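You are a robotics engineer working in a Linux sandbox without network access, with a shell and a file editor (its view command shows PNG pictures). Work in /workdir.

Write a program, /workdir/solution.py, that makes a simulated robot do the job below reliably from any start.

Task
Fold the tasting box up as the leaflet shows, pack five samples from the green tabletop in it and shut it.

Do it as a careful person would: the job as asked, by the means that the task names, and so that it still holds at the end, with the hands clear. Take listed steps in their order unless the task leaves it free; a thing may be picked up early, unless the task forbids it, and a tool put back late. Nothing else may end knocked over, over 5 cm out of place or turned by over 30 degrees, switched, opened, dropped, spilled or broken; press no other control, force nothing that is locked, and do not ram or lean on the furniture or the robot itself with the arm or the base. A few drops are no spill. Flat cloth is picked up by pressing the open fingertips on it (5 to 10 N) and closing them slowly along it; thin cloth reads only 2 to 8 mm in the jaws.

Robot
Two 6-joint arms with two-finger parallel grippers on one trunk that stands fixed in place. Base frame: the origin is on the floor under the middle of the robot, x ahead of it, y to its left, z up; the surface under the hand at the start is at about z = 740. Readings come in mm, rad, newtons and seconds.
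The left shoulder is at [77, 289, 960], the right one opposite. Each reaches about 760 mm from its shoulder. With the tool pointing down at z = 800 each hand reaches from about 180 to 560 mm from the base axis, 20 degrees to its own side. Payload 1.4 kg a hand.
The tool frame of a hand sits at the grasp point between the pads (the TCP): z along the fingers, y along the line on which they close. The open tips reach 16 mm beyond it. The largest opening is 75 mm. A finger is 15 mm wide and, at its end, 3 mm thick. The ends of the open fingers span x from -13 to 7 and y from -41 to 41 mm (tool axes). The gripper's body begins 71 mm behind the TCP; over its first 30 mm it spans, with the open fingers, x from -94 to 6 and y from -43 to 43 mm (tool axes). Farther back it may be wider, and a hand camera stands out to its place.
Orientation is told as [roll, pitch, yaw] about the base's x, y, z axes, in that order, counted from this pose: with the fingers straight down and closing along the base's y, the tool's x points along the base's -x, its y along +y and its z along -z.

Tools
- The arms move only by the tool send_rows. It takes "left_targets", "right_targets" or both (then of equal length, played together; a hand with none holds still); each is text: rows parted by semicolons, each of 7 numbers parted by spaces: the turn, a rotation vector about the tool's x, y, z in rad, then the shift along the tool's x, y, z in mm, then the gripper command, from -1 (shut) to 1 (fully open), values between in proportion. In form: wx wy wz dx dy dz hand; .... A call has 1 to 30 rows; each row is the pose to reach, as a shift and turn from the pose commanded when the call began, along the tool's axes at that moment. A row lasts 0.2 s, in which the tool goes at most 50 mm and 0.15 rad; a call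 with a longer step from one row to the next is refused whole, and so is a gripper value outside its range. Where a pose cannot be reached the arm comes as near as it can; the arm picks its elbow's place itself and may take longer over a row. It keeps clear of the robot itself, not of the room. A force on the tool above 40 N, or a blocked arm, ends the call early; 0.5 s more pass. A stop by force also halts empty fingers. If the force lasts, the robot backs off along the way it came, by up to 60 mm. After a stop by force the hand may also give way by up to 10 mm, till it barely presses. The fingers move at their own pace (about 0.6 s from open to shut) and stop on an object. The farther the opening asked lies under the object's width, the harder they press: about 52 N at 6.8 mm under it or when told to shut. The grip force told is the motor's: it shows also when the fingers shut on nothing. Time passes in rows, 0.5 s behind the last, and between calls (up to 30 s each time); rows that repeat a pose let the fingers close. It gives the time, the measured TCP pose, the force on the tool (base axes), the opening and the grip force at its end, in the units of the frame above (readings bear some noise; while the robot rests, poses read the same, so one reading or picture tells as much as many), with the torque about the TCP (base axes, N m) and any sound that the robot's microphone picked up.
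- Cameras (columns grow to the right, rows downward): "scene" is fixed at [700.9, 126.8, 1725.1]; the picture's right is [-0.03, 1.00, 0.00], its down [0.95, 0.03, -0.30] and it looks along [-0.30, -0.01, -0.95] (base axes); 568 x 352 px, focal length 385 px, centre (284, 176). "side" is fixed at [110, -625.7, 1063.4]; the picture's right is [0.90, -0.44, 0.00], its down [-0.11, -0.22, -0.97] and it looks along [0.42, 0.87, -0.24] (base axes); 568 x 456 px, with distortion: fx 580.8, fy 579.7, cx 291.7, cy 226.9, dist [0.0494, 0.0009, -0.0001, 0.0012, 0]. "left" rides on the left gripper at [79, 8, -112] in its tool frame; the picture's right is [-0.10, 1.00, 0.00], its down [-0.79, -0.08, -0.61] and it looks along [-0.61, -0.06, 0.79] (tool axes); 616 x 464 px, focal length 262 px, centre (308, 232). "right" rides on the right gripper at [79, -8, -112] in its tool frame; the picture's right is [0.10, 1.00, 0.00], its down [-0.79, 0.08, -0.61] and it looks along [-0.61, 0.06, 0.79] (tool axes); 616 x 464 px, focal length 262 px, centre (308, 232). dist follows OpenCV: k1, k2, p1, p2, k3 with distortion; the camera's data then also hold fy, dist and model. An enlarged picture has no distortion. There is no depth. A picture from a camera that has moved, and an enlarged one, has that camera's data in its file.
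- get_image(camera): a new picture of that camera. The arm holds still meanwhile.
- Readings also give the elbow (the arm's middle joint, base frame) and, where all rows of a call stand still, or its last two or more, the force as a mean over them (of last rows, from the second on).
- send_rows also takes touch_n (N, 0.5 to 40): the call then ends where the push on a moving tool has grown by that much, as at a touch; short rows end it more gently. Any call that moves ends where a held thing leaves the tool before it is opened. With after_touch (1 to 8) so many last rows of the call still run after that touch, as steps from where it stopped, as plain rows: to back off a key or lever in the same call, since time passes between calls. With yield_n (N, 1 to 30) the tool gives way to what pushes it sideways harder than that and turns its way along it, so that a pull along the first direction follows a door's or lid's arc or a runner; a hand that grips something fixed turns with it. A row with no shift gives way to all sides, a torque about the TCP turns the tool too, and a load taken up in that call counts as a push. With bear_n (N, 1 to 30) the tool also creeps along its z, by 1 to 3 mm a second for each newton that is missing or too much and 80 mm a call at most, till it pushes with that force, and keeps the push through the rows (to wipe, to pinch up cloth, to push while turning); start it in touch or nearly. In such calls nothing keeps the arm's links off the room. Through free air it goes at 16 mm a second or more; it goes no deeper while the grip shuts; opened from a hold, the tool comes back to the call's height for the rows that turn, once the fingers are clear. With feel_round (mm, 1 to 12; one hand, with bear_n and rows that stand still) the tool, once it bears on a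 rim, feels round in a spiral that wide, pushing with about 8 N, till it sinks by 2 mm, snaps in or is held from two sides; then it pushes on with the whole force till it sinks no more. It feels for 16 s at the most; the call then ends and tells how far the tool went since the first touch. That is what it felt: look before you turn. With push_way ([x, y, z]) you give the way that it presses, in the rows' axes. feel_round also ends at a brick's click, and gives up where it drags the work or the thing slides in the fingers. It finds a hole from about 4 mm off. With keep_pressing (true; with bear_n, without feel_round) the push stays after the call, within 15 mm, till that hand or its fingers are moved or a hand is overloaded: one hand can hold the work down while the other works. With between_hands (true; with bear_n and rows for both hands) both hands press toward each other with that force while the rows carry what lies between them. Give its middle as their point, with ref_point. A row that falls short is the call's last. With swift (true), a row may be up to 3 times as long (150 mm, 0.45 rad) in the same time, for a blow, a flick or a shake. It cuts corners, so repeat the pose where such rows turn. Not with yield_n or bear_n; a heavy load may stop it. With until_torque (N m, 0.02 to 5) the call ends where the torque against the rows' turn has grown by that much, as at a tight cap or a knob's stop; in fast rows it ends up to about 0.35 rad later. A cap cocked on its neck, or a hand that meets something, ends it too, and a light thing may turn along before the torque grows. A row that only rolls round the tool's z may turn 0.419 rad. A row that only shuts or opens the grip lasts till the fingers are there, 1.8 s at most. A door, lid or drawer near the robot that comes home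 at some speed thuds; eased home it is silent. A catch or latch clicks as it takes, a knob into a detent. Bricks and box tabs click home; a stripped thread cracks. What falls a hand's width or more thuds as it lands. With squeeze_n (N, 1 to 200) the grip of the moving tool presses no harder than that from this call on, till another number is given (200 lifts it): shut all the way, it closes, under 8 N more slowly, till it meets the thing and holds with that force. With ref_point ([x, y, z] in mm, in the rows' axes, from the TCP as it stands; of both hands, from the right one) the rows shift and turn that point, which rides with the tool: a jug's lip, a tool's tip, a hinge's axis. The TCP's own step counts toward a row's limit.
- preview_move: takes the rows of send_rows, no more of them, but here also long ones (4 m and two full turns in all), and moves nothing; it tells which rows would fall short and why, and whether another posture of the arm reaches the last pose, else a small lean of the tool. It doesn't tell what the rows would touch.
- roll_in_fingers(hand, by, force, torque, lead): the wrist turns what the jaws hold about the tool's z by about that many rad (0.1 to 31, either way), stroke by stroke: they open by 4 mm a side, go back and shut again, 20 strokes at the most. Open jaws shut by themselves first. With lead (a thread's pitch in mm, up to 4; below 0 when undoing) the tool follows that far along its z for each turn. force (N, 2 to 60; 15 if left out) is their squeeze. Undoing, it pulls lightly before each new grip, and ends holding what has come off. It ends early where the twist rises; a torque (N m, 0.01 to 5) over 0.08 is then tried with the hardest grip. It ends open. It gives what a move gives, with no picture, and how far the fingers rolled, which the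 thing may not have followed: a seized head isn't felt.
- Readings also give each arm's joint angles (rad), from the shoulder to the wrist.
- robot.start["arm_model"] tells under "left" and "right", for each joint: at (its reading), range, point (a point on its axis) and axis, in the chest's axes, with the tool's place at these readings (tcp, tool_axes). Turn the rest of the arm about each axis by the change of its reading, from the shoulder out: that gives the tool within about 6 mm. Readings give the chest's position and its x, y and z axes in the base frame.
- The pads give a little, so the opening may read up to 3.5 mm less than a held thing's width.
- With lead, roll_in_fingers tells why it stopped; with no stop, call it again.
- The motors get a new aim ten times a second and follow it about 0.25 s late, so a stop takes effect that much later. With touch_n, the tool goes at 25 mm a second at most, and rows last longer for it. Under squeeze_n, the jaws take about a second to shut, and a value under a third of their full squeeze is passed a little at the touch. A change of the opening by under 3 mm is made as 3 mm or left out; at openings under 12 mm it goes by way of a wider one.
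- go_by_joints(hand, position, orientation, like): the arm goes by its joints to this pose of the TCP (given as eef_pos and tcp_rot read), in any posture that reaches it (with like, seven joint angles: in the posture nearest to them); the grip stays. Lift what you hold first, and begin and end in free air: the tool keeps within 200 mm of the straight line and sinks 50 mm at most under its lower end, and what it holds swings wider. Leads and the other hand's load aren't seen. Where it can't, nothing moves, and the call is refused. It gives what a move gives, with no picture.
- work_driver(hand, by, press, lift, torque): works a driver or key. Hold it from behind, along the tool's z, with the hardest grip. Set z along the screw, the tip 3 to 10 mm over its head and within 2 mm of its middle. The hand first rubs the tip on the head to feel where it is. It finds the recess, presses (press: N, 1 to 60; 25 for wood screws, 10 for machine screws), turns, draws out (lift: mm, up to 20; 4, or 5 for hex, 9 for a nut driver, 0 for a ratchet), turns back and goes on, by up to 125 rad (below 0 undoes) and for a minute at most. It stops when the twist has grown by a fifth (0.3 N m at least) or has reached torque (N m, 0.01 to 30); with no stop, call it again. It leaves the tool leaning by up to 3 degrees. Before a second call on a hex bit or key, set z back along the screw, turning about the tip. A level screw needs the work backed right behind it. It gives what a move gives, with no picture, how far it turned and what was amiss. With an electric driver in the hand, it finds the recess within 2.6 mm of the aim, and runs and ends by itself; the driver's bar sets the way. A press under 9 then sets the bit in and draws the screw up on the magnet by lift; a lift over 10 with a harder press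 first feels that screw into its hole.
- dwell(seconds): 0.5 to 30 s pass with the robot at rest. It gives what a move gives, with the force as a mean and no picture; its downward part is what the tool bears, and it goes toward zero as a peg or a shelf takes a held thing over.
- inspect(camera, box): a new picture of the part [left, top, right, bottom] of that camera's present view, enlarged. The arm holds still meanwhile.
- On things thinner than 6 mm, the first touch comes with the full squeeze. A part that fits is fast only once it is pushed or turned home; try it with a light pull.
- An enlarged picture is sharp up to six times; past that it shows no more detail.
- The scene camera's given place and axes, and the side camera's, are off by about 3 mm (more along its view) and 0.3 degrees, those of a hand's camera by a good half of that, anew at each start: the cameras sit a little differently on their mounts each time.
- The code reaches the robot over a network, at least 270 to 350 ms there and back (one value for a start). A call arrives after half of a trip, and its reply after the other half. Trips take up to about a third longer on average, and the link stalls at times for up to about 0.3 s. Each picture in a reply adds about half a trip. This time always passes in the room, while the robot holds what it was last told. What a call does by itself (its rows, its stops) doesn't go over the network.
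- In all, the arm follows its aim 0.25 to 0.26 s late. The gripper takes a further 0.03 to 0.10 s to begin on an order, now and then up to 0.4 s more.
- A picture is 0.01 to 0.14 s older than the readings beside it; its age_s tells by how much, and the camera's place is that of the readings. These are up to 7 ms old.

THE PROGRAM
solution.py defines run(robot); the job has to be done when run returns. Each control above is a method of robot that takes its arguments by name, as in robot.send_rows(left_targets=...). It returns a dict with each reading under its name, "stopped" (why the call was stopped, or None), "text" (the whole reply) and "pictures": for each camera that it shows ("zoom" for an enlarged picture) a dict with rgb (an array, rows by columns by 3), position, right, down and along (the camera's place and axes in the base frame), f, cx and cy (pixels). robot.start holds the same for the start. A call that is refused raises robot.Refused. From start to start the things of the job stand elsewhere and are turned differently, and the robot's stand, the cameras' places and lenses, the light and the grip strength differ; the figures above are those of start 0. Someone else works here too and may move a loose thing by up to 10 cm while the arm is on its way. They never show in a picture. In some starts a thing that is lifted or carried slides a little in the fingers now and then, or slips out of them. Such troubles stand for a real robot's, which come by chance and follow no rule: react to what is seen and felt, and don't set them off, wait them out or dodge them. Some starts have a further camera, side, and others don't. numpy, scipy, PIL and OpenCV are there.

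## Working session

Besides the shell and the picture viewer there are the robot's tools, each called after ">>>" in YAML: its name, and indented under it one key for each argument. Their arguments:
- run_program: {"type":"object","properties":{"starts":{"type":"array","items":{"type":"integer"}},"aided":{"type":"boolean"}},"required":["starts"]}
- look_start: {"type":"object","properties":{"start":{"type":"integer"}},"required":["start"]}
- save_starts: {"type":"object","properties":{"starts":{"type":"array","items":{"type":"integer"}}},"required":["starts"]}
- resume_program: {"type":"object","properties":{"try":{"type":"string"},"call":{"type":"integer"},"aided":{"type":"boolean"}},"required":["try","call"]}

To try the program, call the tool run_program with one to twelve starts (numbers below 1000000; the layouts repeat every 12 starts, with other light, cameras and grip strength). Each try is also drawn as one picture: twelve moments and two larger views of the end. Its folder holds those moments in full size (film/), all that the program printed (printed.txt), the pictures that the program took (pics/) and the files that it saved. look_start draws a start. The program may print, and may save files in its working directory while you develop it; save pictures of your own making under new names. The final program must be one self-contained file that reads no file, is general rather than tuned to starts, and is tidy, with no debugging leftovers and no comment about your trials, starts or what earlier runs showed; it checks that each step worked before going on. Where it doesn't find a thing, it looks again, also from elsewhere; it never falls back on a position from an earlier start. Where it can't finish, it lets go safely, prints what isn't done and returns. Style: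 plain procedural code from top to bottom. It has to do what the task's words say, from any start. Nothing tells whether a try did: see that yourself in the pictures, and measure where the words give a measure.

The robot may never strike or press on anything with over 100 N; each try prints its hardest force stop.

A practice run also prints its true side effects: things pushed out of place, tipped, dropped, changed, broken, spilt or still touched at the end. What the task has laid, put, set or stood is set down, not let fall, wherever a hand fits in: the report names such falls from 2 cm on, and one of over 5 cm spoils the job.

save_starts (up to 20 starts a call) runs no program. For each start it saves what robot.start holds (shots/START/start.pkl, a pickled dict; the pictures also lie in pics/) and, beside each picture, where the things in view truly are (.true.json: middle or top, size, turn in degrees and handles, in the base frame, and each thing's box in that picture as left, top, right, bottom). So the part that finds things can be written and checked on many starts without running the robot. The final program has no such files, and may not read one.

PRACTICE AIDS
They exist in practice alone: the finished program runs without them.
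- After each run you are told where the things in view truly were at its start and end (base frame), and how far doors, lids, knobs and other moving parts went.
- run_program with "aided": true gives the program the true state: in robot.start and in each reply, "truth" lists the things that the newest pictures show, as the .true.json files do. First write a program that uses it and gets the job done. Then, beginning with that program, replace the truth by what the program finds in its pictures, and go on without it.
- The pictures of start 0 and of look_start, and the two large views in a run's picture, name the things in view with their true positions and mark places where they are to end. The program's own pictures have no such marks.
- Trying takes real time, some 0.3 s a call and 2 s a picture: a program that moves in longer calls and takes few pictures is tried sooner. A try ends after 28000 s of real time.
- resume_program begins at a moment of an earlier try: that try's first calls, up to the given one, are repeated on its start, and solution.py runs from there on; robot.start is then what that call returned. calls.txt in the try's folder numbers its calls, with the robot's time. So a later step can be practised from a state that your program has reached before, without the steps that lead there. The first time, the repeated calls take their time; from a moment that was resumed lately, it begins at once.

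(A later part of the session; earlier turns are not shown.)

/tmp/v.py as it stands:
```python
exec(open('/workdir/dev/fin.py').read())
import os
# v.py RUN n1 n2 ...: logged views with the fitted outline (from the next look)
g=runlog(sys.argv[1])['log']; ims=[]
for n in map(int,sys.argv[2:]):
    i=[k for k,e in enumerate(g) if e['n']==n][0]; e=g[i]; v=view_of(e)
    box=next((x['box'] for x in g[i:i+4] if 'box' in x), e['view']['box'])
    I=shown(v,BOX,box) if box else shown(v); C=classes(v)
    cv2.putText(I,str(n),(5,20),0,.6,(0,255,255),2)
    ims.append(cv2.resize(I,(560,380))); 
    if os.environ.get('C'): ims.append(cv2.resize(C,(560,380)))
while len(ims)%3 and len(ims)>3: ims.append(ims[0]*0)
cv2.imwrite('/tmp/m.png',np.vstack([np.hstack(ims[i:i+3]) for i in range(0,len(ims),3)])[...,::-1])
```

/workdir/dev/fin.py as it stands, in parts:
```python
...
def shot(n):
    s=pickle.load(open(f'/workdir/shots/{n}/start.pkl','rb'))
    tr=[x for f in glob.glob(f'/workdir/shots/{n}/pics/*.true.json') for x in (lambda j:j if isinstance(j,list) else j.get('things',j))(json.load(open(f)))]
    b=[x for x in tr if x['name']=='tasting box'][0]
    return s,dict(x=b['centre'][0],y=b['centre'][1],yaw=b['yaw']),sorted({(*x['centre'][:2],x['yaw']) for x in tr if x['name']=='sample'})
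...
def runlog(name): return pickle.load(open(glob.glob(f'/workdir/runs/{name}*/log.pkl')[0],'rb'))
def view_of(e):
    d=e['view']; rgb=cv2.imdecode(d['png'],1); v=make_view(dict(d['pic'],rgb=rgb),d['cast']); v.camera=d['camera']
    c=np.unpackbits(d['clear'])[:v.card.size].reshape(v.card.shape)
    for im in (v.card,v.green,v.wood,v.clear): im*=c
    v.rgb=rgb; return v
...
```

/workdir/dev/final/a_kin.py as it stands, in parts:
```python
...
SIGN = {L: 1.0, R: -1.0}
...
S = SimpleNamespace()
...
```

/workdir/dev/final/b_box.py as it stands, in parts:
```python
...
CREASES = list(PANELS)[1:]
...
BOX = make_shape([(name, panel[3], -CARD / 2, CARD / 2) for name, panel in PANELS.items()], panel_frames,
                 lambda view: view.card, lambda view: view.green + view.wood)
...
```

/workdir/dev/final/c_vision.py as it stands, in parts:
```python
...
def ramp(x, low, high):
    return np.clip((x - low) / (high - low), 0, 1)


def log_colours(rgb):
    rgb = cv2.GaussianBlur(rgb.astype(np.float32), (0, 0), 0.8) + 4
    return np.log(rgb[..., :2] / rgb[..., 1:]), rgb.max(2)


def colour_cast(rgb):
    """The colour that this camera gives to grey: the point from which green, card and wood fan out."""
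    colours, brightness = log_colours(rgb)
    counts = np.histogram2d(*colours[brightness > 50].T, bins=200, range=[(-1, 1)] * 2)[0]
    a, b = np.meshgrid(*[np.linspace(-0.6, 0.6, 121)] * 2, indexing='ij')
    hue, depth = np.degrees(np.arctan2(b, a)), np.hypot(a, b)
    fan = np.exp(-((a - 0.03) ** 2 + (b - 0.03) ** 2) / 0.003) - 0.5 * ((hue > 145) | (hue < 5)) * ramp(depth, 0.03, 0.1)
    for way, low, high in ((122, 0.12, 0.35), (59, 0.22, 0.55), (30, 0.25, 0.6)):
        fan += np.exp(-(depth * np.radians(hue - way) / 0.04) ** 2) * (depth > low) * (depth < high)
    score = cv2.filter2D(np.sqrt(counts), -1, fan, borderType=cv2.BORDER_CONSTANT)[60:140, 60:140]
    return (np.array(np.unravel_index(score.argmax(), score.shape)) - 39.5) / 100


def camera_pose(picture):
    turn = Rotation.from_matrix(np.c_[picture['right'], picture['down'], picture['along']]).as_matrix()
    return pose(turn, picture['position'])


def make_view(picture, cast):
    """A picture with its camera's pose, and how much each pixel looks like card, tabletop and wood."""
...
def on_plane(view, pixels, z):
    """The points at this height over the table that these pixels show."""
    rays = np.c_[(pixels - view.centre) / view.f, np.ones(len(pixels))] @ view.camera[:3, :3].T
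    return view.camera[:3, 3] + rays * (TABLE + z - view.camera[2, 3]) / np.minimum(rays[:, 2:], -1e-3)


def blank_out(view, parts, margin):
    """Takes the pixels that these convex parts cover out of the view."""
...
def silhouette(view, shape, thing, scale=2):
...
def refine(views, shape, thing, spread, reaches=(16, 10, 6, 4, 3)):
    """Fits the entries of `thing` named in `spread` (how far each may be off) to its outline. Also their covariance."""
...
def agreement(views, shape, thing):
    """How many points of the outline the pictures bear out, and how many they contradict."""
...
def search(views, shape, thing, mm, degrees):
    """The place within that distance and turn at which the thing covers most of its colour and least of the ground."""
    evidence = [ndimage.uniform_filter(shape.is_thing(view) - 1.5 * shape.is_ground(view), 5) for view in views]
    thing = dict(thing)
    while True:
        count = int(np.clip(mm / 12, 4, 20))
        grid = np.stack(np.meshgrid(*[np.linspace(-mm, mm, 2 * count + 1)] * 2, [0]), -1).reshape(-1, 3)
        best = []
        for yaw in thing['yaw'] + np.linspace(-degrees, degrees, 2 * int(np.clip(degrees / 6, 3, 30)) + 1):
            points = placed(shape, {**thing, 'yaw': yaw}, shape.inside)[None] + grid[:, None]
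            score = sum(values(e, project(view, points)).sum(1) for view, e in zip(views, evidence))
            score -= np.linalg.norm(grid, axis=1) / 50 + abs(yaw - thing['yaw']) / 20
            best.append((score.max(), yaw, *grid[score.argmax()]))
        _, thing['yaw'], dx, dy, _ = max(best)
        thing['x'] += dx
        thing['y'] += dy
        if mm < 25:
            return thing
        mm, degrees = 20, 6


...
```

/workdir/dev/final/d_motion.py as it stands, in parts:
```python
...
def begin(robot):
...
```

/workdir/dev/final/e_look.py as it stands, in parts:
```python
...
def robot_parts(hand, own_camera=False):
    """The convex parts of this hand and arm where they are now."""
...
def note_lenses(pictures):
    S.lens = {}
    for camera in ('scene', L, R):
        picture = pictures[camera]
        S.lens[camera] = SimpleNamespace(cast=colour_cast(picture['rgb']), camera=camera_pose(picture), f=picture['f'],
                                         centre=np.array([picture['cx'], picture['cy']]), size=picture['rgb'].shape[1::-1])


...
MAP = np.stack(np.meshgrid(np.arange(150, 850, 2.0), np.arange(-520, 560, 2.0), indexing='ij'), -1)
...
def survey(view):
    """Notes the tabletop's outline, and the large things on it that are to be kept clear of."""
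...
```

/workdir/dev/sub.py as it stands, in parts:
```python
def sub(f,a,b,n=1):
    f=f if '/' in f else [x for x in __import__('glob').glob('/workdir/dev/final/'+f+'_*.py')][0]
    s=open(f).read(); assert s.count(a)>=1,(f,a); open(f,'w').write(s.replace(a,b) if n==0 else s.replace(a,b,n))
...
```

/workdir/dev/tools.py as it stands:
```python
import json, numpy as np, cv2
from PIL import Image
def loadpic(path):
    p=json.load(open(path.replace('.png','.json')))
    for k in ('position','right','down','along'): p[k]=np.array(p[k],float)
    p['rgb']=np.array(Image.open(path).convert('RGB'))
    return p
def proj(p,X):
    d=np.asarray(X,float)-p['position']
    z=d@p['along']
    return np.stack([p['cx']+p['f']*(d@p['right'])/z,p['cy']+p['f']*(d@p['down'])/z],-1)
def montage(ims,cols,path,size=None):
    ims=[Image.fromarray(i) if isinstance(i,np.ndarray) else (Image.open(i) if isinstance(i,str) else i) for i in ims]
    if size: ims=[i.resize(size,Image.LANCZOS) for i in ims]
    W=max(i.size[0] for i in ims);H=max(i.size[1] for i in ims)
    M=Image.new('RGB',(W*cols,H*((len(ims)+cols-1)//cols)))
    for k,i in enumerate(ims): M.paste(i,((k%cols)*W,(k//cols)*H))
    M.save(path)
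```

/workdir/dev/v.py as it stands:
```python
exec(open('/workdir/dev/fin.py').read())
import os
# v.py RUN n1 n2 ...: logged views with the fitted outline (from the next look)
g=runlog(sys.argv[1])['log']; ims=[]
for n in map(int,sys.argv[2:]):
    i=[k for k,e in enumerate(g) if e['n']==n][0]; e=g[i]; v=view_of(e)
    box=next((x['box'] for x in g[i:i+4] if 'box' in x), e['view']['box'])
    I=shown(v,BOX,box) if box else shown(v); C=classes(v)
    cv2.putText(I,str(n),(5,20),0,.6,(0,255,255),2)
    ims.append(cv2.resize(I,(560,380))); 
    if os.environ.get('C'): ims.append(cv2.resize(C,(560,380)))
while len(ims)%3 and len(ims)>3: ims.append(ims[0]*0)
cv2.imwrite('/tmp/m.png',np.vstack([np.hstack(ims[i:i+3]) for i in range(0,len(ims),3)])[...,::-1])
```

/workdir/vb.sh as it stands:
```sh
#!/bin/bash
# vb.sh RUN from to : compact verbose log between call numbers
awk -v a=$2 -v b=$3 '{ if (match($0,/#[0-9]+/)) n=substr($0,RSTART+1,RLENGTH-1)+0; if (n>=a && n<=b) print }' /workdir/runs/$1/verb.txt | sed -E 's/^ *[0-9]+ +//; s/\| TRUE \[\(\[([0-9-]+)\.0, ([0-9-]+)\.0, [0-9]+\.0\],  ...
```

View /tmp/m.png

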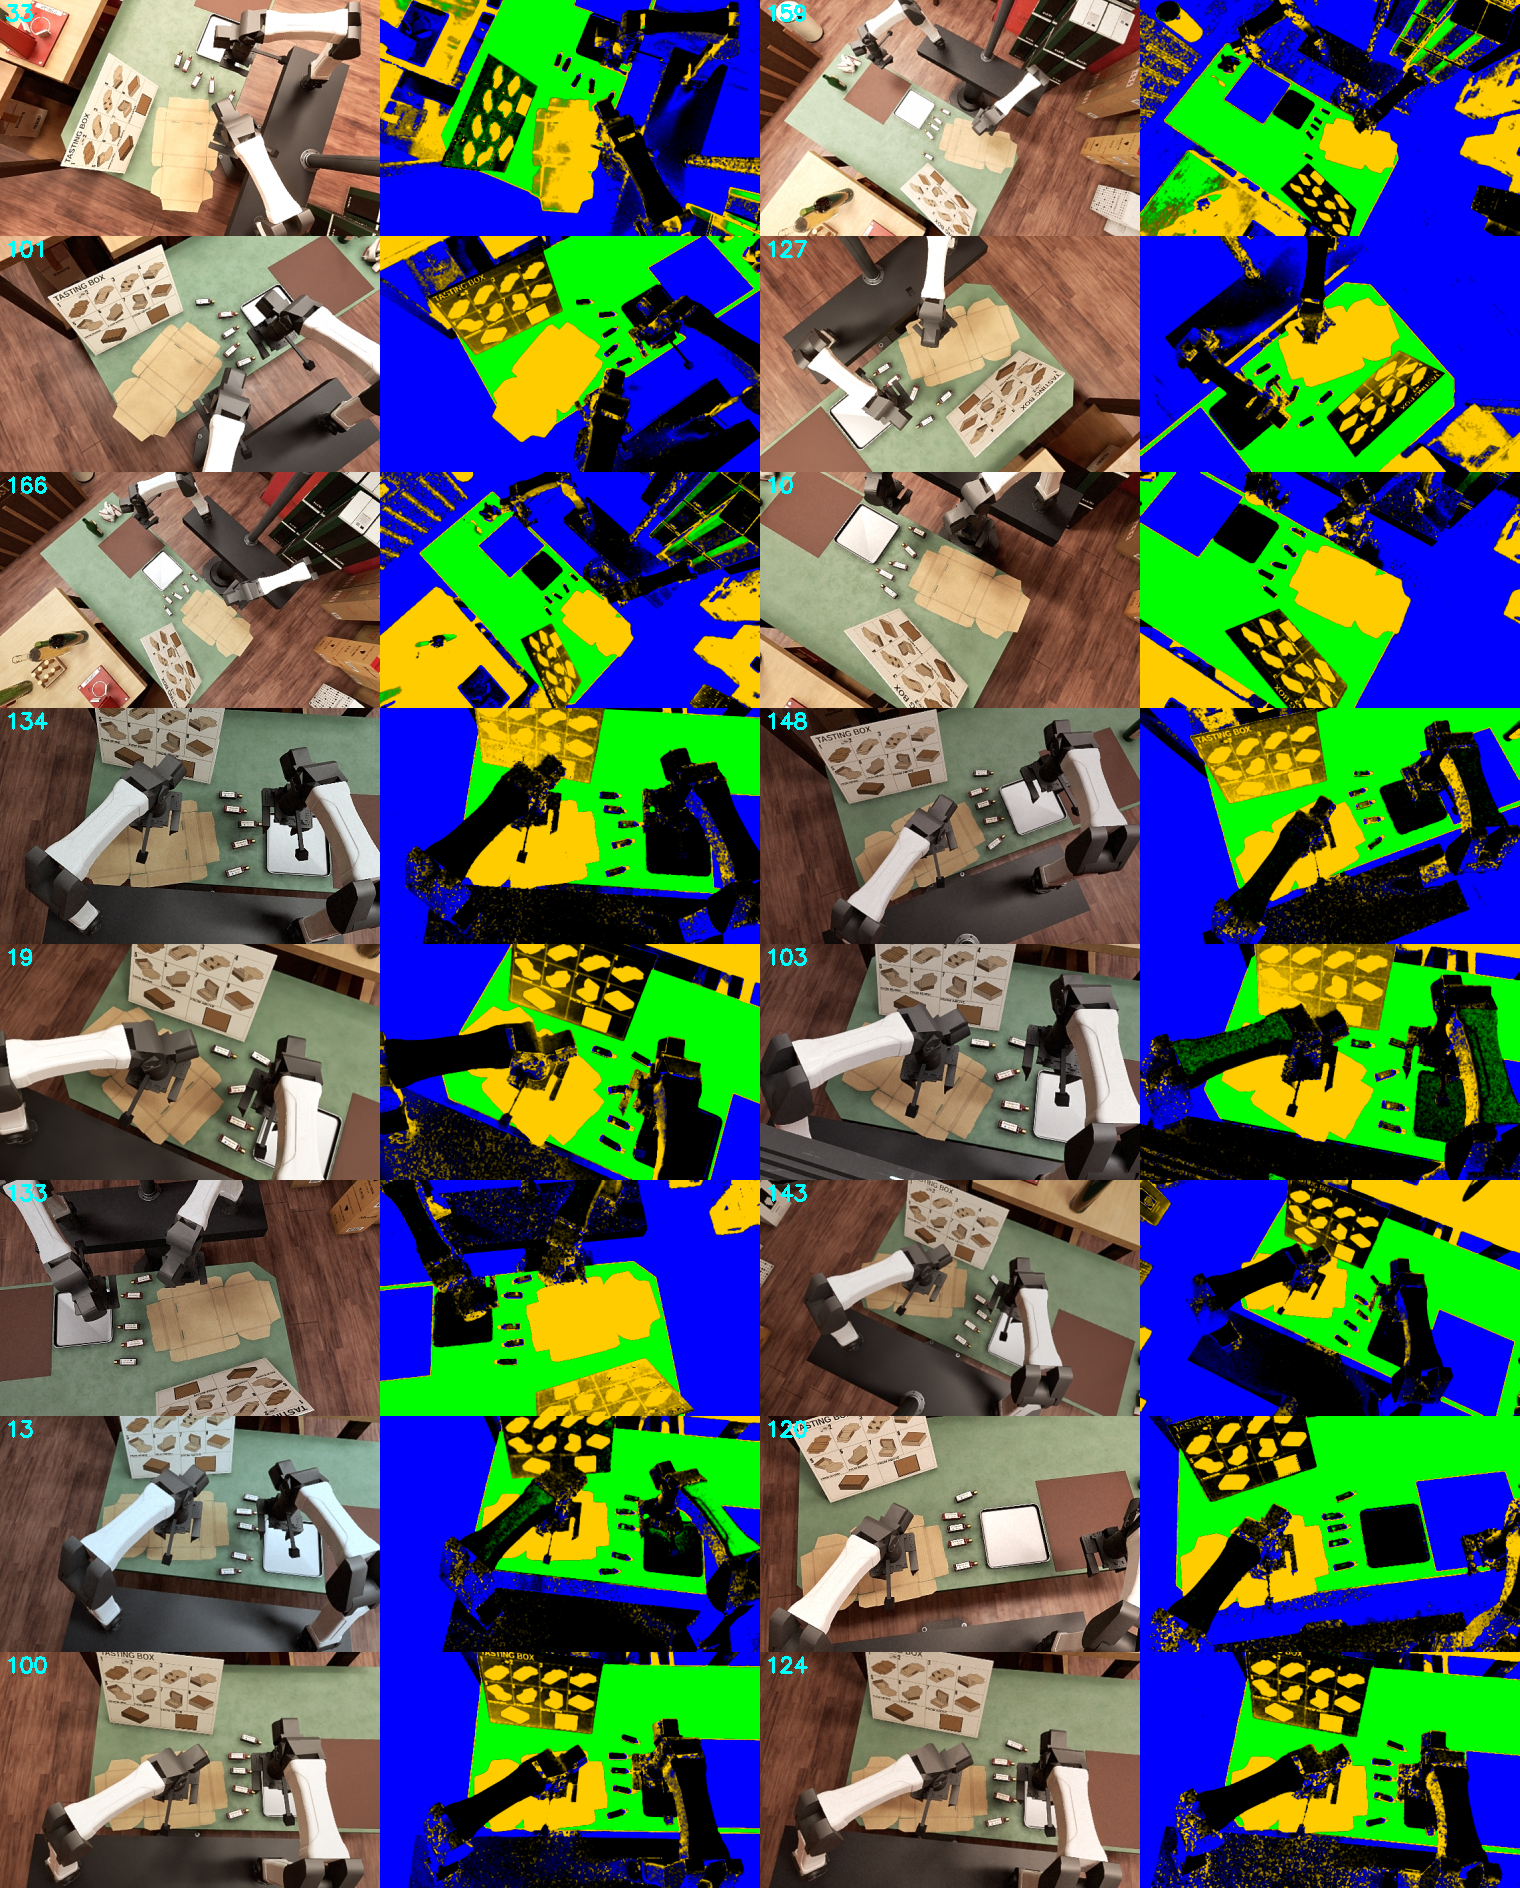

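```bash
cd /workdir; cat lv.sh; grep -n "====" runs/062_start31/verb.txt; ./lv.sh 062_start31 279 320 | cut -c1-260 | tail -32
```

```text
#!/bin/bash
# lv.sh RUN a b : log without the locked creases
W=400 /workdir/vb.sh $1 $2 $3 | sed -E 's/ (ns|fs|nfe|ffe|nbe|fbe|front|top|inner|iw|wt)=[0-9]+//g; s/ fw=90//; s/ N[0-9]+//g' | cut -c1-${W:-170}
11: 166 ==== #67 raise_sides
112: 506 ==== #190 turn_ears_in
145: 636 ==== #234 fold_front
162: 696 ==== #257 raise_back_wall
180: 764 ==== #279 fold_wings_and_flap
#279 look moved 3: back=45 lid=-1 x=421 y=120 yaw=61 |426,126,61 bw=42
==== #279 fold_wings_and_flap
#280 look_at_tray r[-44 -73 13] e[1 -3 2] F[-7 -4 3] w8.4 |429,124,61 bw=42
#281 look moved 1: back=45 lid=-1 fw=-1 x=421 y=119 yaw=60 tip=12 |429,124,61 bw=42
#282 look_at_tray l[127 216 134] e[-2 3 -1] F[0 2 2] w62.4 r[-42 -72 13] e[1 -3 3] F[-6 -4 3] w8.4 |429,125,60
#284 look l moved 1: back=43 lid=-1 fw=1 x=420 y=119 yaw=60 tip=13 |429,125,60
#285 settle l[129 216 132] e[1 0 0] F[-1 0 -4] w62.4 |429,125,60
#286 pinch l[118 186 104] e[-2 0 -1] F[-2 0 2] w2 |429,125,60
#287 fold_panel l[71 179 114] e[3 1 1] F[6 0 4] w2 |433,128,60 flw=150 lf=-18
#290 look_at_tray l[246 298 193] e[1 -2 -2] F[-6 -4 -3] w74.8 r[-40 -70 13] e[3 0 3] F[6 4 -2] w8.4 |426,128,61 bw=41
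#291 look moved 3: back=41 lid=-1 fw=89 x=420 y=122 yaw=61 |426,128,61 bw=41
#292 look_at_tray r[-45 -73 12] e[2 -2 2] F[-13 -4 3] w8.4 |435,121,61 bw=41
#293 look moved 3: back=40 lid=-1 nw=4 fw=92 x=417 y=120 yaw=61 tip=30 |435,121,61 bw=41
#295 look_at_tray l[-128 206 147] e[-1 0 1] F[3 -5 3] w62 r[-41 -76 14] e[2 -4 3] F[-11 -5 3] w8.4 |437,121,61 lf=-7
#297 look l moved 3: back=43 lid=-1 nw=8 x=420 y=119 yaw=60 tip=28 |435,121,61 fw=90 lf=-7
#298 settle l[-125 215 136] e[2 0 2] F[4 -4 3] w62 |435,121,61 lf=-7
#299 pinch l[-119 183 106] e[3 -2 0] F[0 0 2] w2 |435,120,61 nlw=7 lf=-6
#300 fold_panel l[-67 180 112] e[-2 1 0] F[4 -5 3] w2.2 |434,121,61 nlw=146 lf=-22
#303 look_at_tray l[244 302 195] e[1 1 0] F[0 0 3] w74.6 r[-39 -70 13] e[4 1 2] F[6 4 -2] w8.4 |425,129,61 bw=40
#304 look moved 4: back=40 lid=-1 nw=91 fw=89 x=419 y=123 yaw=61 |425,129,61 bw=40
place back=40 lid=-1 nw=91 fw=89 x=420 y=80 yaw=0 room 45
#306 look_at_tray r[-43 -70 14] e[3 4 4] F[-1 -2 3] w8.4 |426,90,1 bw=39
#307 look moved 6: back=41 lid=-1 flap=-2 nw=91 fw=89 x=419 y=86 yaw=-0 |426,90,1 bw=39
#308 look_at_tray l[39 265 157] e[-2 -1 -1] F[0 0 2] w61.6 r[-42 -75 14] e[3 4 4] F[-1 -1 4] w8.4 |427,90,1 lf=-10
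#312 let_go r[-42 -77 78] e[3 2 0] F[-1 0 -3] w36.4 |427,90,1 lf=-10 flw=89
#313 let_go l[40 264 154] e[0 -2 -4] F[1 2 1] w74.6 |427,90,1 lf=-10 flw=89
#314 look_at_tray l[-138 394 196] e[2 0 1] F[6 3 2] w74.6 r[-134 -567 196] e[2 0 1] F[6 -3 1] w75 |427,90,1 lf=-10 nlw=87 flw=89 bw=38
STUCK the box was lost from sight
```

```bash
cd /workdir; cat dev/final/g_lid.py
```

```text
# ---------------------------------------------------------------- steps 6 and 7: back wall, wings, tuck flap
# The right hand holds the tray by its front wall and turns and tips it, so that the left hand gets at the lid.

def pointing(point, along, backs):
    """A tool at this point, its fingers pointing `along` and their broad backs turned toward `backs`."""
    z = np.array(along) / np.linalg.norm(along)
    y = np.cross(backs, z) / np.linalg.norm(np.cross(backs, z))
    return pose(np.c_[np.cross(y, z), y, z], point)


TRAY_GRIP = tool((-42, -73, 14), 0, (-33, 0), frame=np.eye(4))
PINCHES = {'far wing': pointing((120, 243, 0), (-0.2, -1, 0), X), 'near wing': pointing((-121, 243, 0), (0.1, -1, 0), -X),
           'flap': pointing((45, 297, 0), (0.3, -1, 0), X)}
STAND_OFF = shift(0, 0, -42)
TRUNK_X = 165


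def pinch_on(name, box, **angles):
    return panel_frames({**box, **angles})[name] @ PINCHES[name]


def box_top():
    return placed(BOX, S.box, BOX.rim)[:, 2].max() - TABLE


def hold_tray():
    """The right hand pinches the doubled front wall from above."""
    travel(R, shift(0, 0, 60) @ frame_of(S.box) @ TRAY_GRIP, 75, 36)
    if look(R) > 15:
        raise Halted('the box has moved')
    glide(R, shift(0, 0, 60) @ frame_of(S.box) @ TRAY_GRIP)
    settle(R)
    glide(R, frame_of(S.box) @ TRAY_GRIP, 10)
    wait(R, 1)
    pinch(R)
    S.grip = TRAY_GRIP


def tip_tray(degrees):
    for S.box['tip'] in np.linspace(S.box['tip'], degrees, 2 + int(abs(degrees - S.box['tip']) / 8))[1:].tolist():
        glide(R, frame_of(S.box) @ S.grip, 10, 0.06)


def release_tray():
    tip_tray(0)
    S.grip = None
    wait(R, 2)
    wait(R, 3, 36)
    rise(R, 78, 20)


def look_at_tray(*hands, unsure=()):
    """Checks that the tray is still held, and notes how it lies in the fingers."""
    play()
    if not holds_card(R):
        S.grip, S.box['tip'] = None, 0
        raise Halted('the tray has slipped out of the fingers')
    look(*hands, unsure=unsure)
    if S.grip is None:
        raise Halted('the tray had to be put down')
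    S.grip = inv(frame_of(S.box)) @ S.arm[R].aim


def bring_tray(handiest, tip, left_poses):
    """Takes the tray to a place at which, tipped, it leaves the left hand free to take left_poses(box), and tips it."""
    def suits(box, spare):
        margin, tipped = 0.02 + spare / 100, {**box, 'tip': tip}
        return (all(reachable(R, frame_of(b) @ TRAY_GRIP, margin) for b in (box, tipped))
                and all(reachable(L, T, margin) for T in left_poses(tipped)))

    for _ in range(3):
        if S.grip is None:
            park(L, box_top() + 25)
            play()
            hold_tray()
        tip_tray(0)
        goal = S.box if suits(S.box, 2) else best_place(suits, handiest)
        level = next(box for box in ({**goal, 'yaw': goal['yaw'] - less} for less in range(0, 180, 5))
                     if placed(BOX, box, BOX.rim)[:, 0].min() > TRUNK_X)
        for box in (S.box, route(level), level, {**level, 'tip': tip}, {**goal, 'tip': tip}):
            glide(R, shift(0, 0, 3) @ frame_of(box) @ S.grip, 10, 0.055)
        S.box = {**goal, 'tip': tip}
        glide(R, frame_of(S.box) @ S.grip, rows=2)
        look_at_tray()
        if suits({**S.box, 'tip': 0}, -1):
            return
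    raise Halted('the tray did not get to its place')


def take_panel(name):
    """The left hand comes up to the panel from its free end and pinches it; to the near wing it crosses the lowered lid."""
    tip, ready = S.box['tip'], pinch_on(name, S.box) @ STAND_OFF
    if name == 'near wing':
        ready = shift(25 * panel_frames(S.box)['lid'][:3, 2]) @ ready
        tip_tray(max(0, tip - 17))
        together()
    travel(L, ready, box_top() + 20, 62)
    together()
    tip_tray(tip)
    look_at_tray(L)
    glide(L, pinch_on(name, S.box) @ STAND_OFF, 15)
    settle(L)
    glide(L, pinch_on(name, S.box), 12)
    wait(L, 1)
    pinch(L)


def leave_panel(width):
    wait(L, 1)
    wait(L, 3, width)
    glide(L, S.arm[L].aim @ STAND_OFF, 15)
    wait(L, 1)
    together()
    tip_tray(0)
    together()
    park(L, box_top() + 25)
    look_at_tray(unsure=S.doubt)


def raise_back():
    """The left hand holds the lid up by a wing while the tray is let down, and then bends the back wall upright."""
    def poses(box):
        return [pinch_on('far wing', box) @ STAND_OFF] + [pinch_on('far wing', box, tip=t, back=b, lid=l)
                                                          for t, b, l in ((0, 54, 0), (0, 104, -10))]

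    def bend(tip, back, lid, force):
        S.box.update(tip=tip, back=back, lid=lid)
        frame, left, right = panel_frames(S.box)['lid'], pinch_on('far wing', S.box), frame_of(S.box) @ S.grip
        hinge, push = apply(frame, LID_V * Y), force * frame[:3, 2]
        glide(L, left, 50, 0.15, wrench(left, push, hinge), rows=5)
        glide(R, right, 50, 0.15, wrench(right, -push, hinge) + np.r_[-6 * Z * (tip == 0 < force), 0, 0, 0], rows=5)
        together()

    S.doubt, bent = ('back', 'lid'), S.box['back'] + S.box['lid']
    tip = max(0, 40 - bent)
    bring_tray((420, 120, 55), tip, poses)
    take_panel('far wing')
    for stage in ((30, 12, 0, 1.3), (20, 26, 0, 2), (10, 40, 0, 2.6), (0, 54, 0, 3.2), (0, 70, 0, 5), (0, 82, 0, 6),
                  (0, 94, -4, 7), (0, 104, -10, 8)):
        if stage[1] > bent:
            bend(*stage)
    dwell(6)
    for stage in ((0, 75, 5, 0), (0, 55, 5, 0), (10, 41, 2, 0)):
        bend(*stage)
    leave_panel(62)


def raise_back_wall():
    for hand in SIGN:
        park(hand)
    find_samples(5)
    persist('raising the back wall', lambda: S.box['back'] > 30, raise_back)


def fold_panel(name, top, rest, seconds, slope, handiest):
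    """Pinches a wing or the flap and turns it about its crease to `top`, from where it springs back to `rest`."""
    def poses(box):
        turned = [pinch_on(name, box, **{name: angle}) for angle in (S.box[name], rest, top / 2, top)]
        return turned + [T @ STAND_OFF for T in turned[:2]]

    S.doubt = (name,)
    bring_tray(handiest, np.clip(slope - S.box['back'] - S.box['lid'], 0, 40), poses)
    take_panel(name)
    for angle in np.linspace(S.box[name], top, 13)[1:]:
        glide(L, pinch_on(name, S.box, **{name: angle}), rad=0.12)
    wait(L, 3)
    dwell(seconds)
    S.set[name] = holds_card(L)
    for S.box[name] in np.linspace(top, rest, 6)[1:].tolist():
        glide(L, pinch_on(name, S.box), rad=0.14)
    leave_panel(30)


def fold_wings_and_flap():
    for name, least, *how in (('far wing', 76, 155, 88, 8, 56, (425, 115, 60)), ('near wing', 76, 155, 88, 8, 70, (425, 115, 60)),
                              ('flap', 35, 102, 49, 0.5, 0, (420, 80, 0))):
        persist(f'folding the {name}', lambda: S.set.get(name) and S.box[name] > least, lambda: fold_panel(name, *how))
    release_tray()
```

```bash
cd /workdir; python3 - <<'E'
exec(open('/workdir/dev/fin.py').read())
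print([(e['n'],e['view']['cam']) for e in runlog('062_start31')['log'] if 'view' in e and e['n']>304])
E
C=1 python3 dev/v.py 062_start31 309 310 315
```

```text
[(307, 'scene'), (309, 'left'), (310, 'scene'), (311, 'scene'), (315, 'scene')]
```

View /tmp/m.png

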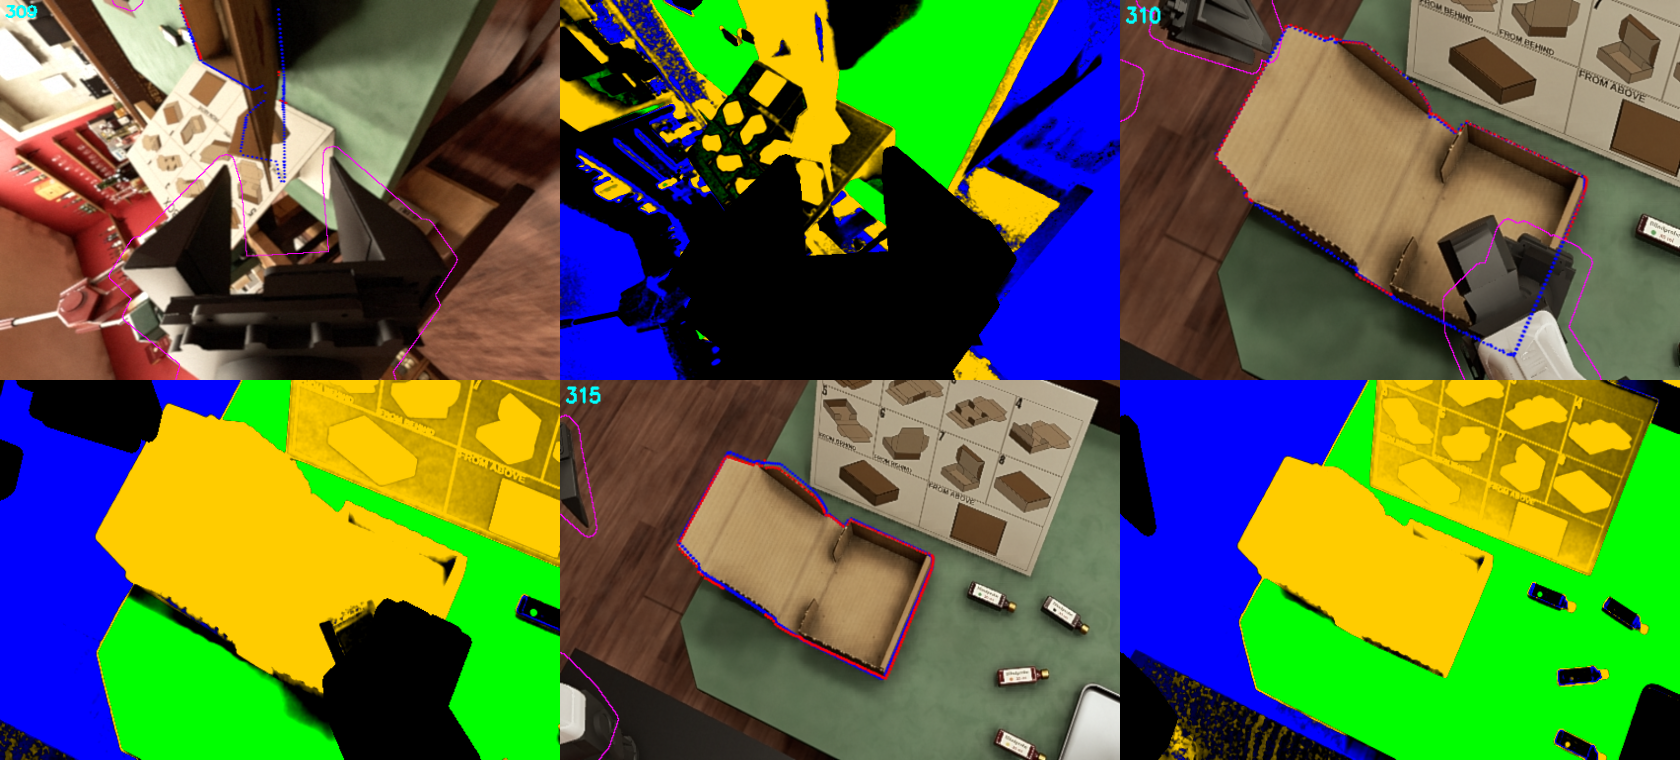

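```bash
cd /workdir; cat dev/sub.py; cat > /tmp/b.py <<'E'
exec(open('/workdir/dev/fin.py').read())
g=runlog('062_start31')['log']; E={e['n']:e for e in g if 'view' in e}
V={n:view_of(E[n]) for n in (309,310,311,315)}
b0=E[309]['view']['box']; locked=['front','top','inner','near side','far side','near front ear','far front ear']
def f(b): return {k:round(v,1) for k,v in b.items() if k not in locked}
print(f(b0))
for ns,att in (((309,310),0),((310,),0),((309,310,311),1),((315,),2),((315,),0)):
    views=[V[n] for n in ns]
    box=search(views,BOX,b0,130*att,40*att) if att else b0
    free=[n for n in CREASES+['tip'] if (box[n]>1 or n=='flap') and n not in locked]
    spread=dict(dict.fromkeys(free,4),x=12,y=12,yaw=5)
    box=refine(views,BOX,box,spread,(16,10,6))[0]; box=refine(views,BOX,box,spread,(8,5,3))[0]
    print(ns,att,f(box),[agreement([v],BOX,box) for v in views])
E
python3 /tmp/b.py
```

```text
def sub(f,a,b,n=1):
    f=f if '/' in f else [x for x in __import__('glob').glob('/workdir/dev/final/'+f+'_*.py')][0]
    s=open(f).read(); assert s.count(a)>=1,(f,a); open(f,'w').write(s.replace(a,b) if n==0 else s.replace(a,b,n))
def redef(f,name,new):
    """replaces the top-level function `name` by the text `new`"""
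    import re
    f=f if '/' in f else [x for x in __import__('glob').glob('/workdir/dev/final/'+f+'_*.py')][0]
    s=open(f).read(); i=s.index('def %s('%name) if s.startswith('def %s('%name) else s.index('\ndef %s('%name)+1
    m=re.search(r'\n\n\n\S',s[i:]); j=i+m.start()+3 if m else len(s)
    open(f,'w').write((s[:i]+(new.strip('\n')+'\n\n\n' if new else '')+s[j:]).rstrip('\n')+'\n')
{'back': 40.6, 'lid': -0.7, 'flap': -2.1, 'near back ear': 80.2, 'near wing': 90.7, 'far back ear': 83.6, 'far wing': 89.1, 'x': 418.7, 'y': 85.8, 'yaw': -0.2, 'tip': 0.0}
(309, 310) 0 {'back': 41.1, 'lid': -0.7, 'flap': -3.8, 'near back ear': 80.2, 'near wing': 90.8, 'far back ear': 83.7, 'far wing': 89.7, 'x': 418.9, 'y': 85.8, 'yaw': -0.3, 'tip': 0.0} [(38, 50), (198, 6)]
(310,) 0 {'back': 40.5, 'lid': -0.7, 'flap': -3.2, 'near back ear': 80.2, 'near wing': 90.8, 'far back ear': 83.8, 'far wing': 89.2, 'x': 418.9, 'y': 85.5, 'yaw': -0.3, 'tip': 0.0} [(204, 5)]
(309, 310, 311) 1 {'back': 40.7, 'lid': -0.7, 'flap': -0.6, 'near back ear': 80.2, 'near wing': 90.7, 'far back ear': 82.5, 'far wing': 97.0, 'x': 539.5, 'y': 143.0, 'yaw': 38.4, 'tip': 0.0} [(23, 95), (43, 147), (53, 170)]
(315,) 2 {'back': 39.2, 'lid': -0.7, 'flap': -2.3, 'near back ear': 80.2, 'near wing': 90.7, 'far back ear': 83.6, 'far wing': 89.1, 'x': 566.5, 'y': 158.0, 'yaw': 82.8, 'tip': 0.0} [(26, 193)]
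(315,) 0 {'back': 38.9, 'lid': -0.7, 'flap': -3.3, 'near back ear': 80.2, 'near wing': 90.7, 'far back ear': 83.8, 'far wing': 93.4, 'x': 419.4, 'y': 83.6, 'yaw': 0.9, 'tip': 0.0} [(402, 2)]
```

```bash
cd /workdir; python3 -c "
import json;j=json.load(open('shots/100/pics/000_scene.true.json'));print([ (x['name'],[k for k in x]) for x in (j if isinstance(j,list) else j['things']) if 'leaf' in x['name']]); print([x for x in (j if isinstance(j,list) else j['things']) if 'leaf' in x['name']])"; python3 -c "import matplotlib; print(matplotlib.__version__)"
```

```text
[]
[]Traceback (most recent call last):
  File "<string>", line 1, in <module>
    import matplotlib; print(matplotlib.__version__)
    ^^^^^^^^^^^^^^^^^
ModuleNotFoundError: No module named 'matplotlib'
```

```bash
cd /workdir; cat >> dev/fin.py <<'E'
def start_view(n,cam='scene'):
    s,b,sm=shot(n); begin(SimpleNamespace(start=s)); note_lenses(s['pictures'])
    v=make_view(s['pictures'][cam],S.lens[cam].cast); v.rgb=s['pictures'][cam]['rgb']
    blank_out(v,[p for h in SIGN for p in robot_parts(h,h==cam)],7)
    return v,dict(dict.fromkeys(CREASES,0.0),**b,tip=0),sm
E
cat > /tmp/a.py <<'E'
exec(open('/workdir/dev/fin.py').read())
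import os
N=sorted(int(x) for x in os.listdir('/workdir/shots'))
R=[]
for n in N:
    v,box,sm=start_view(n); S.box=box; survey(v)
    H,W=v.card.shape; px=np.stack(np.meshgrid(np.arange(W),np.arange(H)),-1).reshape(-1,2)
    P=on_plane(v,px,0); ij=((P[:,:2]-MAP[0,0])/2)
    cov=(ndimage.map_coordinates(ndimage.binary_erosion(S.covered,iterations=6).astype(float),ij.T,order=0)>0)&(P[:,0]>box['x']+120)&(P[:,1]>-150)
    cov=cov.reshape(H,W)&(v.clear>0)
    br=cv2.GaussianBlur(v.rgb,(0,0),.8).max(2); d=np.linalg.norm(v.colours,axis=2)
    m=ndimage.binary_erosion(silhouette(v,BOX,box,1)>0,iterations=5)&(v.clear>0)
    g=v.green>.8
    if cov.sum()<100 or m.sum()<100: print('skip',n); continue
    paper=cov&(br>np.percentile(br[cov],55))
    R.append((n,np.median(br[g]),np.median(d[g]),np.median(br[m]),np.percentile(d[m],3),np.median(d[m]),np.median(br[paper]),np.median(d[paper]),np.percentile(d[paper],90)))
R=np.array(R); print(np.percentile(R[:,1:],[0,5,25,50,75,95,100],axis=0))
print('card3/g',np.percentile(R[:,4]/R[:,2],[0,5,50,95,100]),'paper90/g',np.percentile(R[:,8]/R[:,2],[0,5,50,95,100]),'paper50/g',np.percentile(R[:,7]/R[:,2],[0,5,50,95,100]))
print(R[np.argsort(-R[:,8]/R[:,2])[:8]]); print(R[np.argsort(R[:,4]/R[:,2])[:8]])
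E
python3 /tmp/a.py
```

```text
Traceback (most recent call last):
  File "/tmp/a.py", line 6, in <module>
    v,box,sm=start_view(n); S.box=box; survey(v)
             ~~~~~~~~~~^^^
  File "<string>", line 27, in start_view
  File "/workdir/dev/final/e_look.py", line 41, in note_lenses
    picture = pictures[camera]
              ~~~~~~~~^^^^^^^^
TypeError: unhashable type: 'list'
```

```bash
cd /workdir; sed -i -E 's/\bR\b/RR/g' /tmp/a.py; python3 /tmp/a.py
```

```text
[[120.     0.14 158.     0.07   0.2  167.     0.04   0.05]
 [129.2    0.19 168.2    0.1    0.26 180.2    0.06   0.07]
 [143.     0.22 187.     0.22   0.3  196.     0.08   0.09]
 [154.     0.24 198.     0.27   0.32 206.     0.09   0.1 ]
 [168.     0.25 209.     0.29   0.35 219.     0.11   0.12]
 [183.8    0.27 226.     0.33   0.38 238.8    0.13   0.15]
 [215.     0.28 254.     0.36   0.4  254.     0.14   0.15]]
card3/g [0.3  0.41 1.15 1.26 1.3 ] paper90/g [0.27 0.32 0.45 0.57 0.62] paper50/g [0.21 0.27 0.39 0.52 0.57]
[[109.   182.     0.19 197.     0.23   0.27 212.     0.11   0.12]
 [106.   151.     0.25 202.     0.3    0.32 198.     0.14   0.15]
 [ 22.   146.     0.26 200.     0.3    0.35 199.     0.14   0.15]
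 [133.   124.     0.26 166.     0.32   0.38 181.     0.14   0.15]
 [135.   146.     0.24 184.     0.3    0.33 180.     0.13   0.14]
 [134.   129.     0.26 158.     0.34   0.38 169.     0.13   0.15]
 [149.   136.     0.26 202.     0.32   0.36 198.     0.13   0.15]
 [129.   189.     0.19 211.     0.08   0.3  223.     0.1    0.11]]
[[148.   120.     0.27 160.     0.08   0.38 177.     0.12   0.14]
 [141.   178.     0.24 222.     0.08   0.29 234.     0.08   0.09]
 [100.   162.     0.23 192.     0.07   0.34 201.     0.1    0.12]
 [108.   168.     0.24 222.     0.09   0.33 244.     0.08   0.09]
 [129.   189.     0.19 211.     0.08   0.3  223.     0.1    0.11]
 [ 25.   139.     0.27 202.     0.11   0.34 207.     0.09   0.1 ]
 [ 31.   136.     0.26 179.     0.11   0.38 183.     0.11   0.13]
 [144.   152.     0.24 202.     0.1    0.3  221.     0.08   0.09]]
```

```bash
cd /workdir; cp -r dev/final /tmp/final_old; cat > /tmp/e.py <<'E'
exec(open('/workdir/dev/sub.py').read())
sub('c',"    return np.log(rgb[..., :2] / rgb[..., 1:]), rgb.max(2)\n","    return np.log(rgb[..., :2] / rgb[..., 1:]), rgb\n")
sub('c',"""    colours, brightness = log_colours(rgb)
    counts = np.histogram2d(*colours[brightness > 50].T,""","""    colours, rgb = log_colours(rgb)
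    counts = np.histogram2d(*colours[rgb.max(2) > 50].T,""")
sub('c',"""    colours, brightness = log_colours(rgb)
    colours -= cast.astype(np.float32)
    hue = np.degrees(np.arctan2(colours[..., 1], colours[..., 0]))
    depth = np.linalg.norm(colours, axis=2)

    def like(a, b, c, d, least):
        return ramp(hue, a, b) * ramp(hue, d, c) * ramp(depth, least, 2 * least) * ramp(brightness, 22, 45)

    return SimpleNamespace(camera=camera_pose(picture), f=f, centre=centre, colours=colours, clear=np.ones_like(depth),
                           card=like(40, 48, 82, 94, 0.08), green=like(86, 98, 150, 170, 0.045),
                           wood=like(8, 16, 36, 44, 0.1))
""","""    colours, rgb = log_colours(rgb)
    colours -= cast.astype(np.float32)
    red, yellow, brightness = colours[..., 0], colours[..., 1], rgb.max(2)
    red += ramp(rgb[..., 0], 246, 256) * np.maximum(0.45 * yellow - red, 0)  # overexposed card lacks red
    hue, depth = np.degrees(np.arctan2(yellow, red)), np.hypot(red, yellow)
    paper = 0.15 - 0.07 * ramp(brightness, 190, 250)  # cream paper has the card's hue, but paler

    def like(a, b, c, d, pale, full):
        return ramp(hue, a, b) * ramp(hue, d, c) * ramp(depth, pale, full) * ramp(brightness, 22, 45)

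    return SimpleNamespace(camera=camera_pose(picture), f=f, centre=centre, colours=colours, clear=np.ones_like(depth),
                           card=like(40, 48, 82, 94, paper, 1.5 * paper) * ramp(rgb.min(2), 244, 229),
                           green=like(86, 98, 150, 170, 0.045, 0.09), wood=like(8, 16, 36, 44, 0.1, 0.2))
""")
sub('c',"""    evidence = [ndimage.uniform_filter(shape.is_thing(view) - 1.5 * shape.is_ground(view), 5) for view in views]
""","""    evidence = [ndimage.uniform_filter(1.4 * shape.is_thing(view) - shape.is_ground(view) - 0.4 * view.clear, 5)
                for view in views]
""")
E
python3 /tmp/e.py; python3 /tmp/b.py; cat > /tmp/c.py <<'E'
import glob,sys
old={}
for f in sorted(glob.glob('/tmp/final_old/[a-z]_*.py')): exec(compile(open(f).read(),f,'exec'),old)
exec(open('/workdir/dev/fin.py').read())
new_mv=make_view
for run in sys.argv[1:]:
    g=runlog(run)['log']; tot={}
    for i,e in enumerate(g):
        if 'view' not in e: continue
        box=next((x['box'] for x in g[i:i+3] if 'box' in x),None)
        if not box: continue
        r=[]
        for mv in (old['make_view'],new_mv):
            make_view=mv; v=view_of(e); r+=agreement([v],BOX,box)
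        tot.setdefault(e['view']['cam'],[]).append((e['n'],*r))
    print(run,*['%s %s worst %s'%(c[0],np.sum(t,0)[1:],min(t,key=lambda x:(x[3]+20)/(x[1]+20))) for c,t in tot.items()])
E
(python3 /tmp/c.py 062_start25 062_start27 062_start28 062_start29 062_start30 062_start31 062_start34 &  python3 /tmp/c.py 062_start35 062_start36 061_start13 061_start21 061_start22 061_start23 061_start24; wait)
```

```text
{'back': 40.6, 'lid': -0.7, 'flap': -2.1, 'near back ear': 80.2, 'near wing': 90.7, 'far back ear': 83.6, 'far wing': 89.1, 'x': 418.7, 'y': 85.8, 'yaw': -0.2, 'tip': 0.0}
(309, 310) 0 {'back': 40.9, 'lid': -0.7, 'flap': -3.4, 'near back ear': 80.2, 'near wing': 90.8, 'far back ear': 83.8, 'far wing': 89.5, 'x': 418.9, 'y': 85.8, 'yaw': -0.3, 'tip': 0.0} [(24, 49), (197, 5)]
(310,) 0 {'back': 40.5, 'lid': -0.7, 'flap': -3.2, 'near back ear': 80.2, 'near wing': 90.8, 'far back ear': 83.8, 'far wing': 89.2, 'x': 418.9, 'y': 85.5, 'yaw': -0.3, 'tip': 0.0} [(204, 4)]
(309, 310, 311) 1 {'back': 40.2, 'lid': -0.7, 'flap': -3.9, 'near back ear': 80.2, 'near wing': 90.8, 'far back ear': 84.1, 'far wing': 89.6, 'x': 418.7, 'y': 85.1, 'yaw': -0.5, 'tip': 0.0} [(32, 60), (198, 5), (226, 1)]
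(315,) 2 {'back': 38.9, 'lid': -0.7, 'flap': -3.3, 'near back ear': 80.2, 'near wing': 90.7, 'far back ear': 83.8, 'far wing': 93.4, 'x': 419.4, 'y': 83.6, 'yaw': 0.9, 'tip': 0.0} [(402, 2)]
(315,) 0 {'back': 38.9, 'lid': -0.7, 'flap': -3.3, 'near back ear': 80.2, 'near wing': 90.7, 'far back ear': 83.8, 'far wing': 93.4, 'x': 419.4, 'y': 83.6, 'yaw': 0.9, 'tip': 0.0} [(402, 2)]
062_start35 l [2570  131 2570  120] worst (69, 127, 2, 127, 2) s [29147   328 29144   304] worst (70, 421, 7, 419, 3) r [1958  841 1957  809] worst (220, 101, 14, 100, 7)
062_start36 l [2468  118 2467  110] worst (128, 69, 9, 68, 9) s [24416    82 24415    73] worst (202, 257, 0, 256, 0) r [755  33 755  30] worst (207, 129, 11, 129, 9)
061_start13 l [3507   57 3506   55] worst (285, 43, 5, 42, 3) s [12693    91 12675    76] worst (185, 233, 6, 230, 4) r [1042   53 1042   42] worst (254, 118, 8, 118, 5)
061_start21 l [3484  154 3481  137] worst (295, 58, 10, 55, 4) s [15019   186 15011   183] worst (410, 156, 12, 154, 12) r [822 109 822  78] worst (261, 77, 33, 77, 32)
061_start22 l [3312   82 3312   76] worst (70, 108, 0, 108, 0) s [18767   174 18762   169] worst (71, 476, 2, 473, 2) r [972  76 972  54] worst (240, 124, 8, 124, 2)
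061_start23 l [2643  119 2640  110] worst (253, 17, 25, 15, 21) s [17068   196 17068   173] worst (70, 403, 6, 403, 3) r [718 264 718 239] worst (224, 120, 4, 120, 1)
061_start24 l [2763   93 2762   74] worst (287, 106, 6, 105, 5) s [15699   195 15697   156] worst (334, 250, 5, 249, 4) r [918 107 918  98] worst (217, 139, 3, 139, 4)
062_start25 l [3913   70 3913   67] worst (72, 132, 5, 132, 5) s [31440   244 31436   220] worst (194, 241, 0, 240, 0) r [2028  777 2028  771] worst (285, 120, 12, 120, 10)
062_start27 l [3631   99 3631   98] worst (70, 128, 5, 128, 5) s [23175   118 23163   106] worst (159, 351, 1, 347, 0) r [1130   47 1129   46] worst (368, 151, 26, 150, 26)
062_start28 l [3317  153 3314  111] worst (325, 50, 47, 49, 41) s [15275   175 15268   129] worst (251, 253, 3, 250, 1) r [531 104 531  81] worst (256, 70, 20, 70, 18)
062_start29 l [3170   77 3169   75] worst (282, 194, 12, 193, 12) s [18400   802 18385   770] worst (504, 126, 6, 125, 6) r [1011   72 1011   65] worst (216, 66, 23, 66, 21)
062_start30 l [3591  182 3588  160] worst (308, 109, 16, 106, 16) s [22489   138 22469   121] worst (233, 191, 4, 188, 2) r [1211   32 1210   32] worst (408, 168, 3, 167, 3)
062_start31 l [2412  265 2415  249] worst (69, 41, 26, 41, 26) s [10967   182 10931    84] worst (83, 301, 15, 293, 14) r [329  57 329  26] worst (242, 68, 12, 68, 8)
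062_start34 l [3085  156 3083  149] worst (296, 3, 80, 0, 79) s [26150   524 26148   343] worst (177, 406, 3, 405, 2) r [1477   48 1477   44] worst (227, 134, 3, 134, 1)
```

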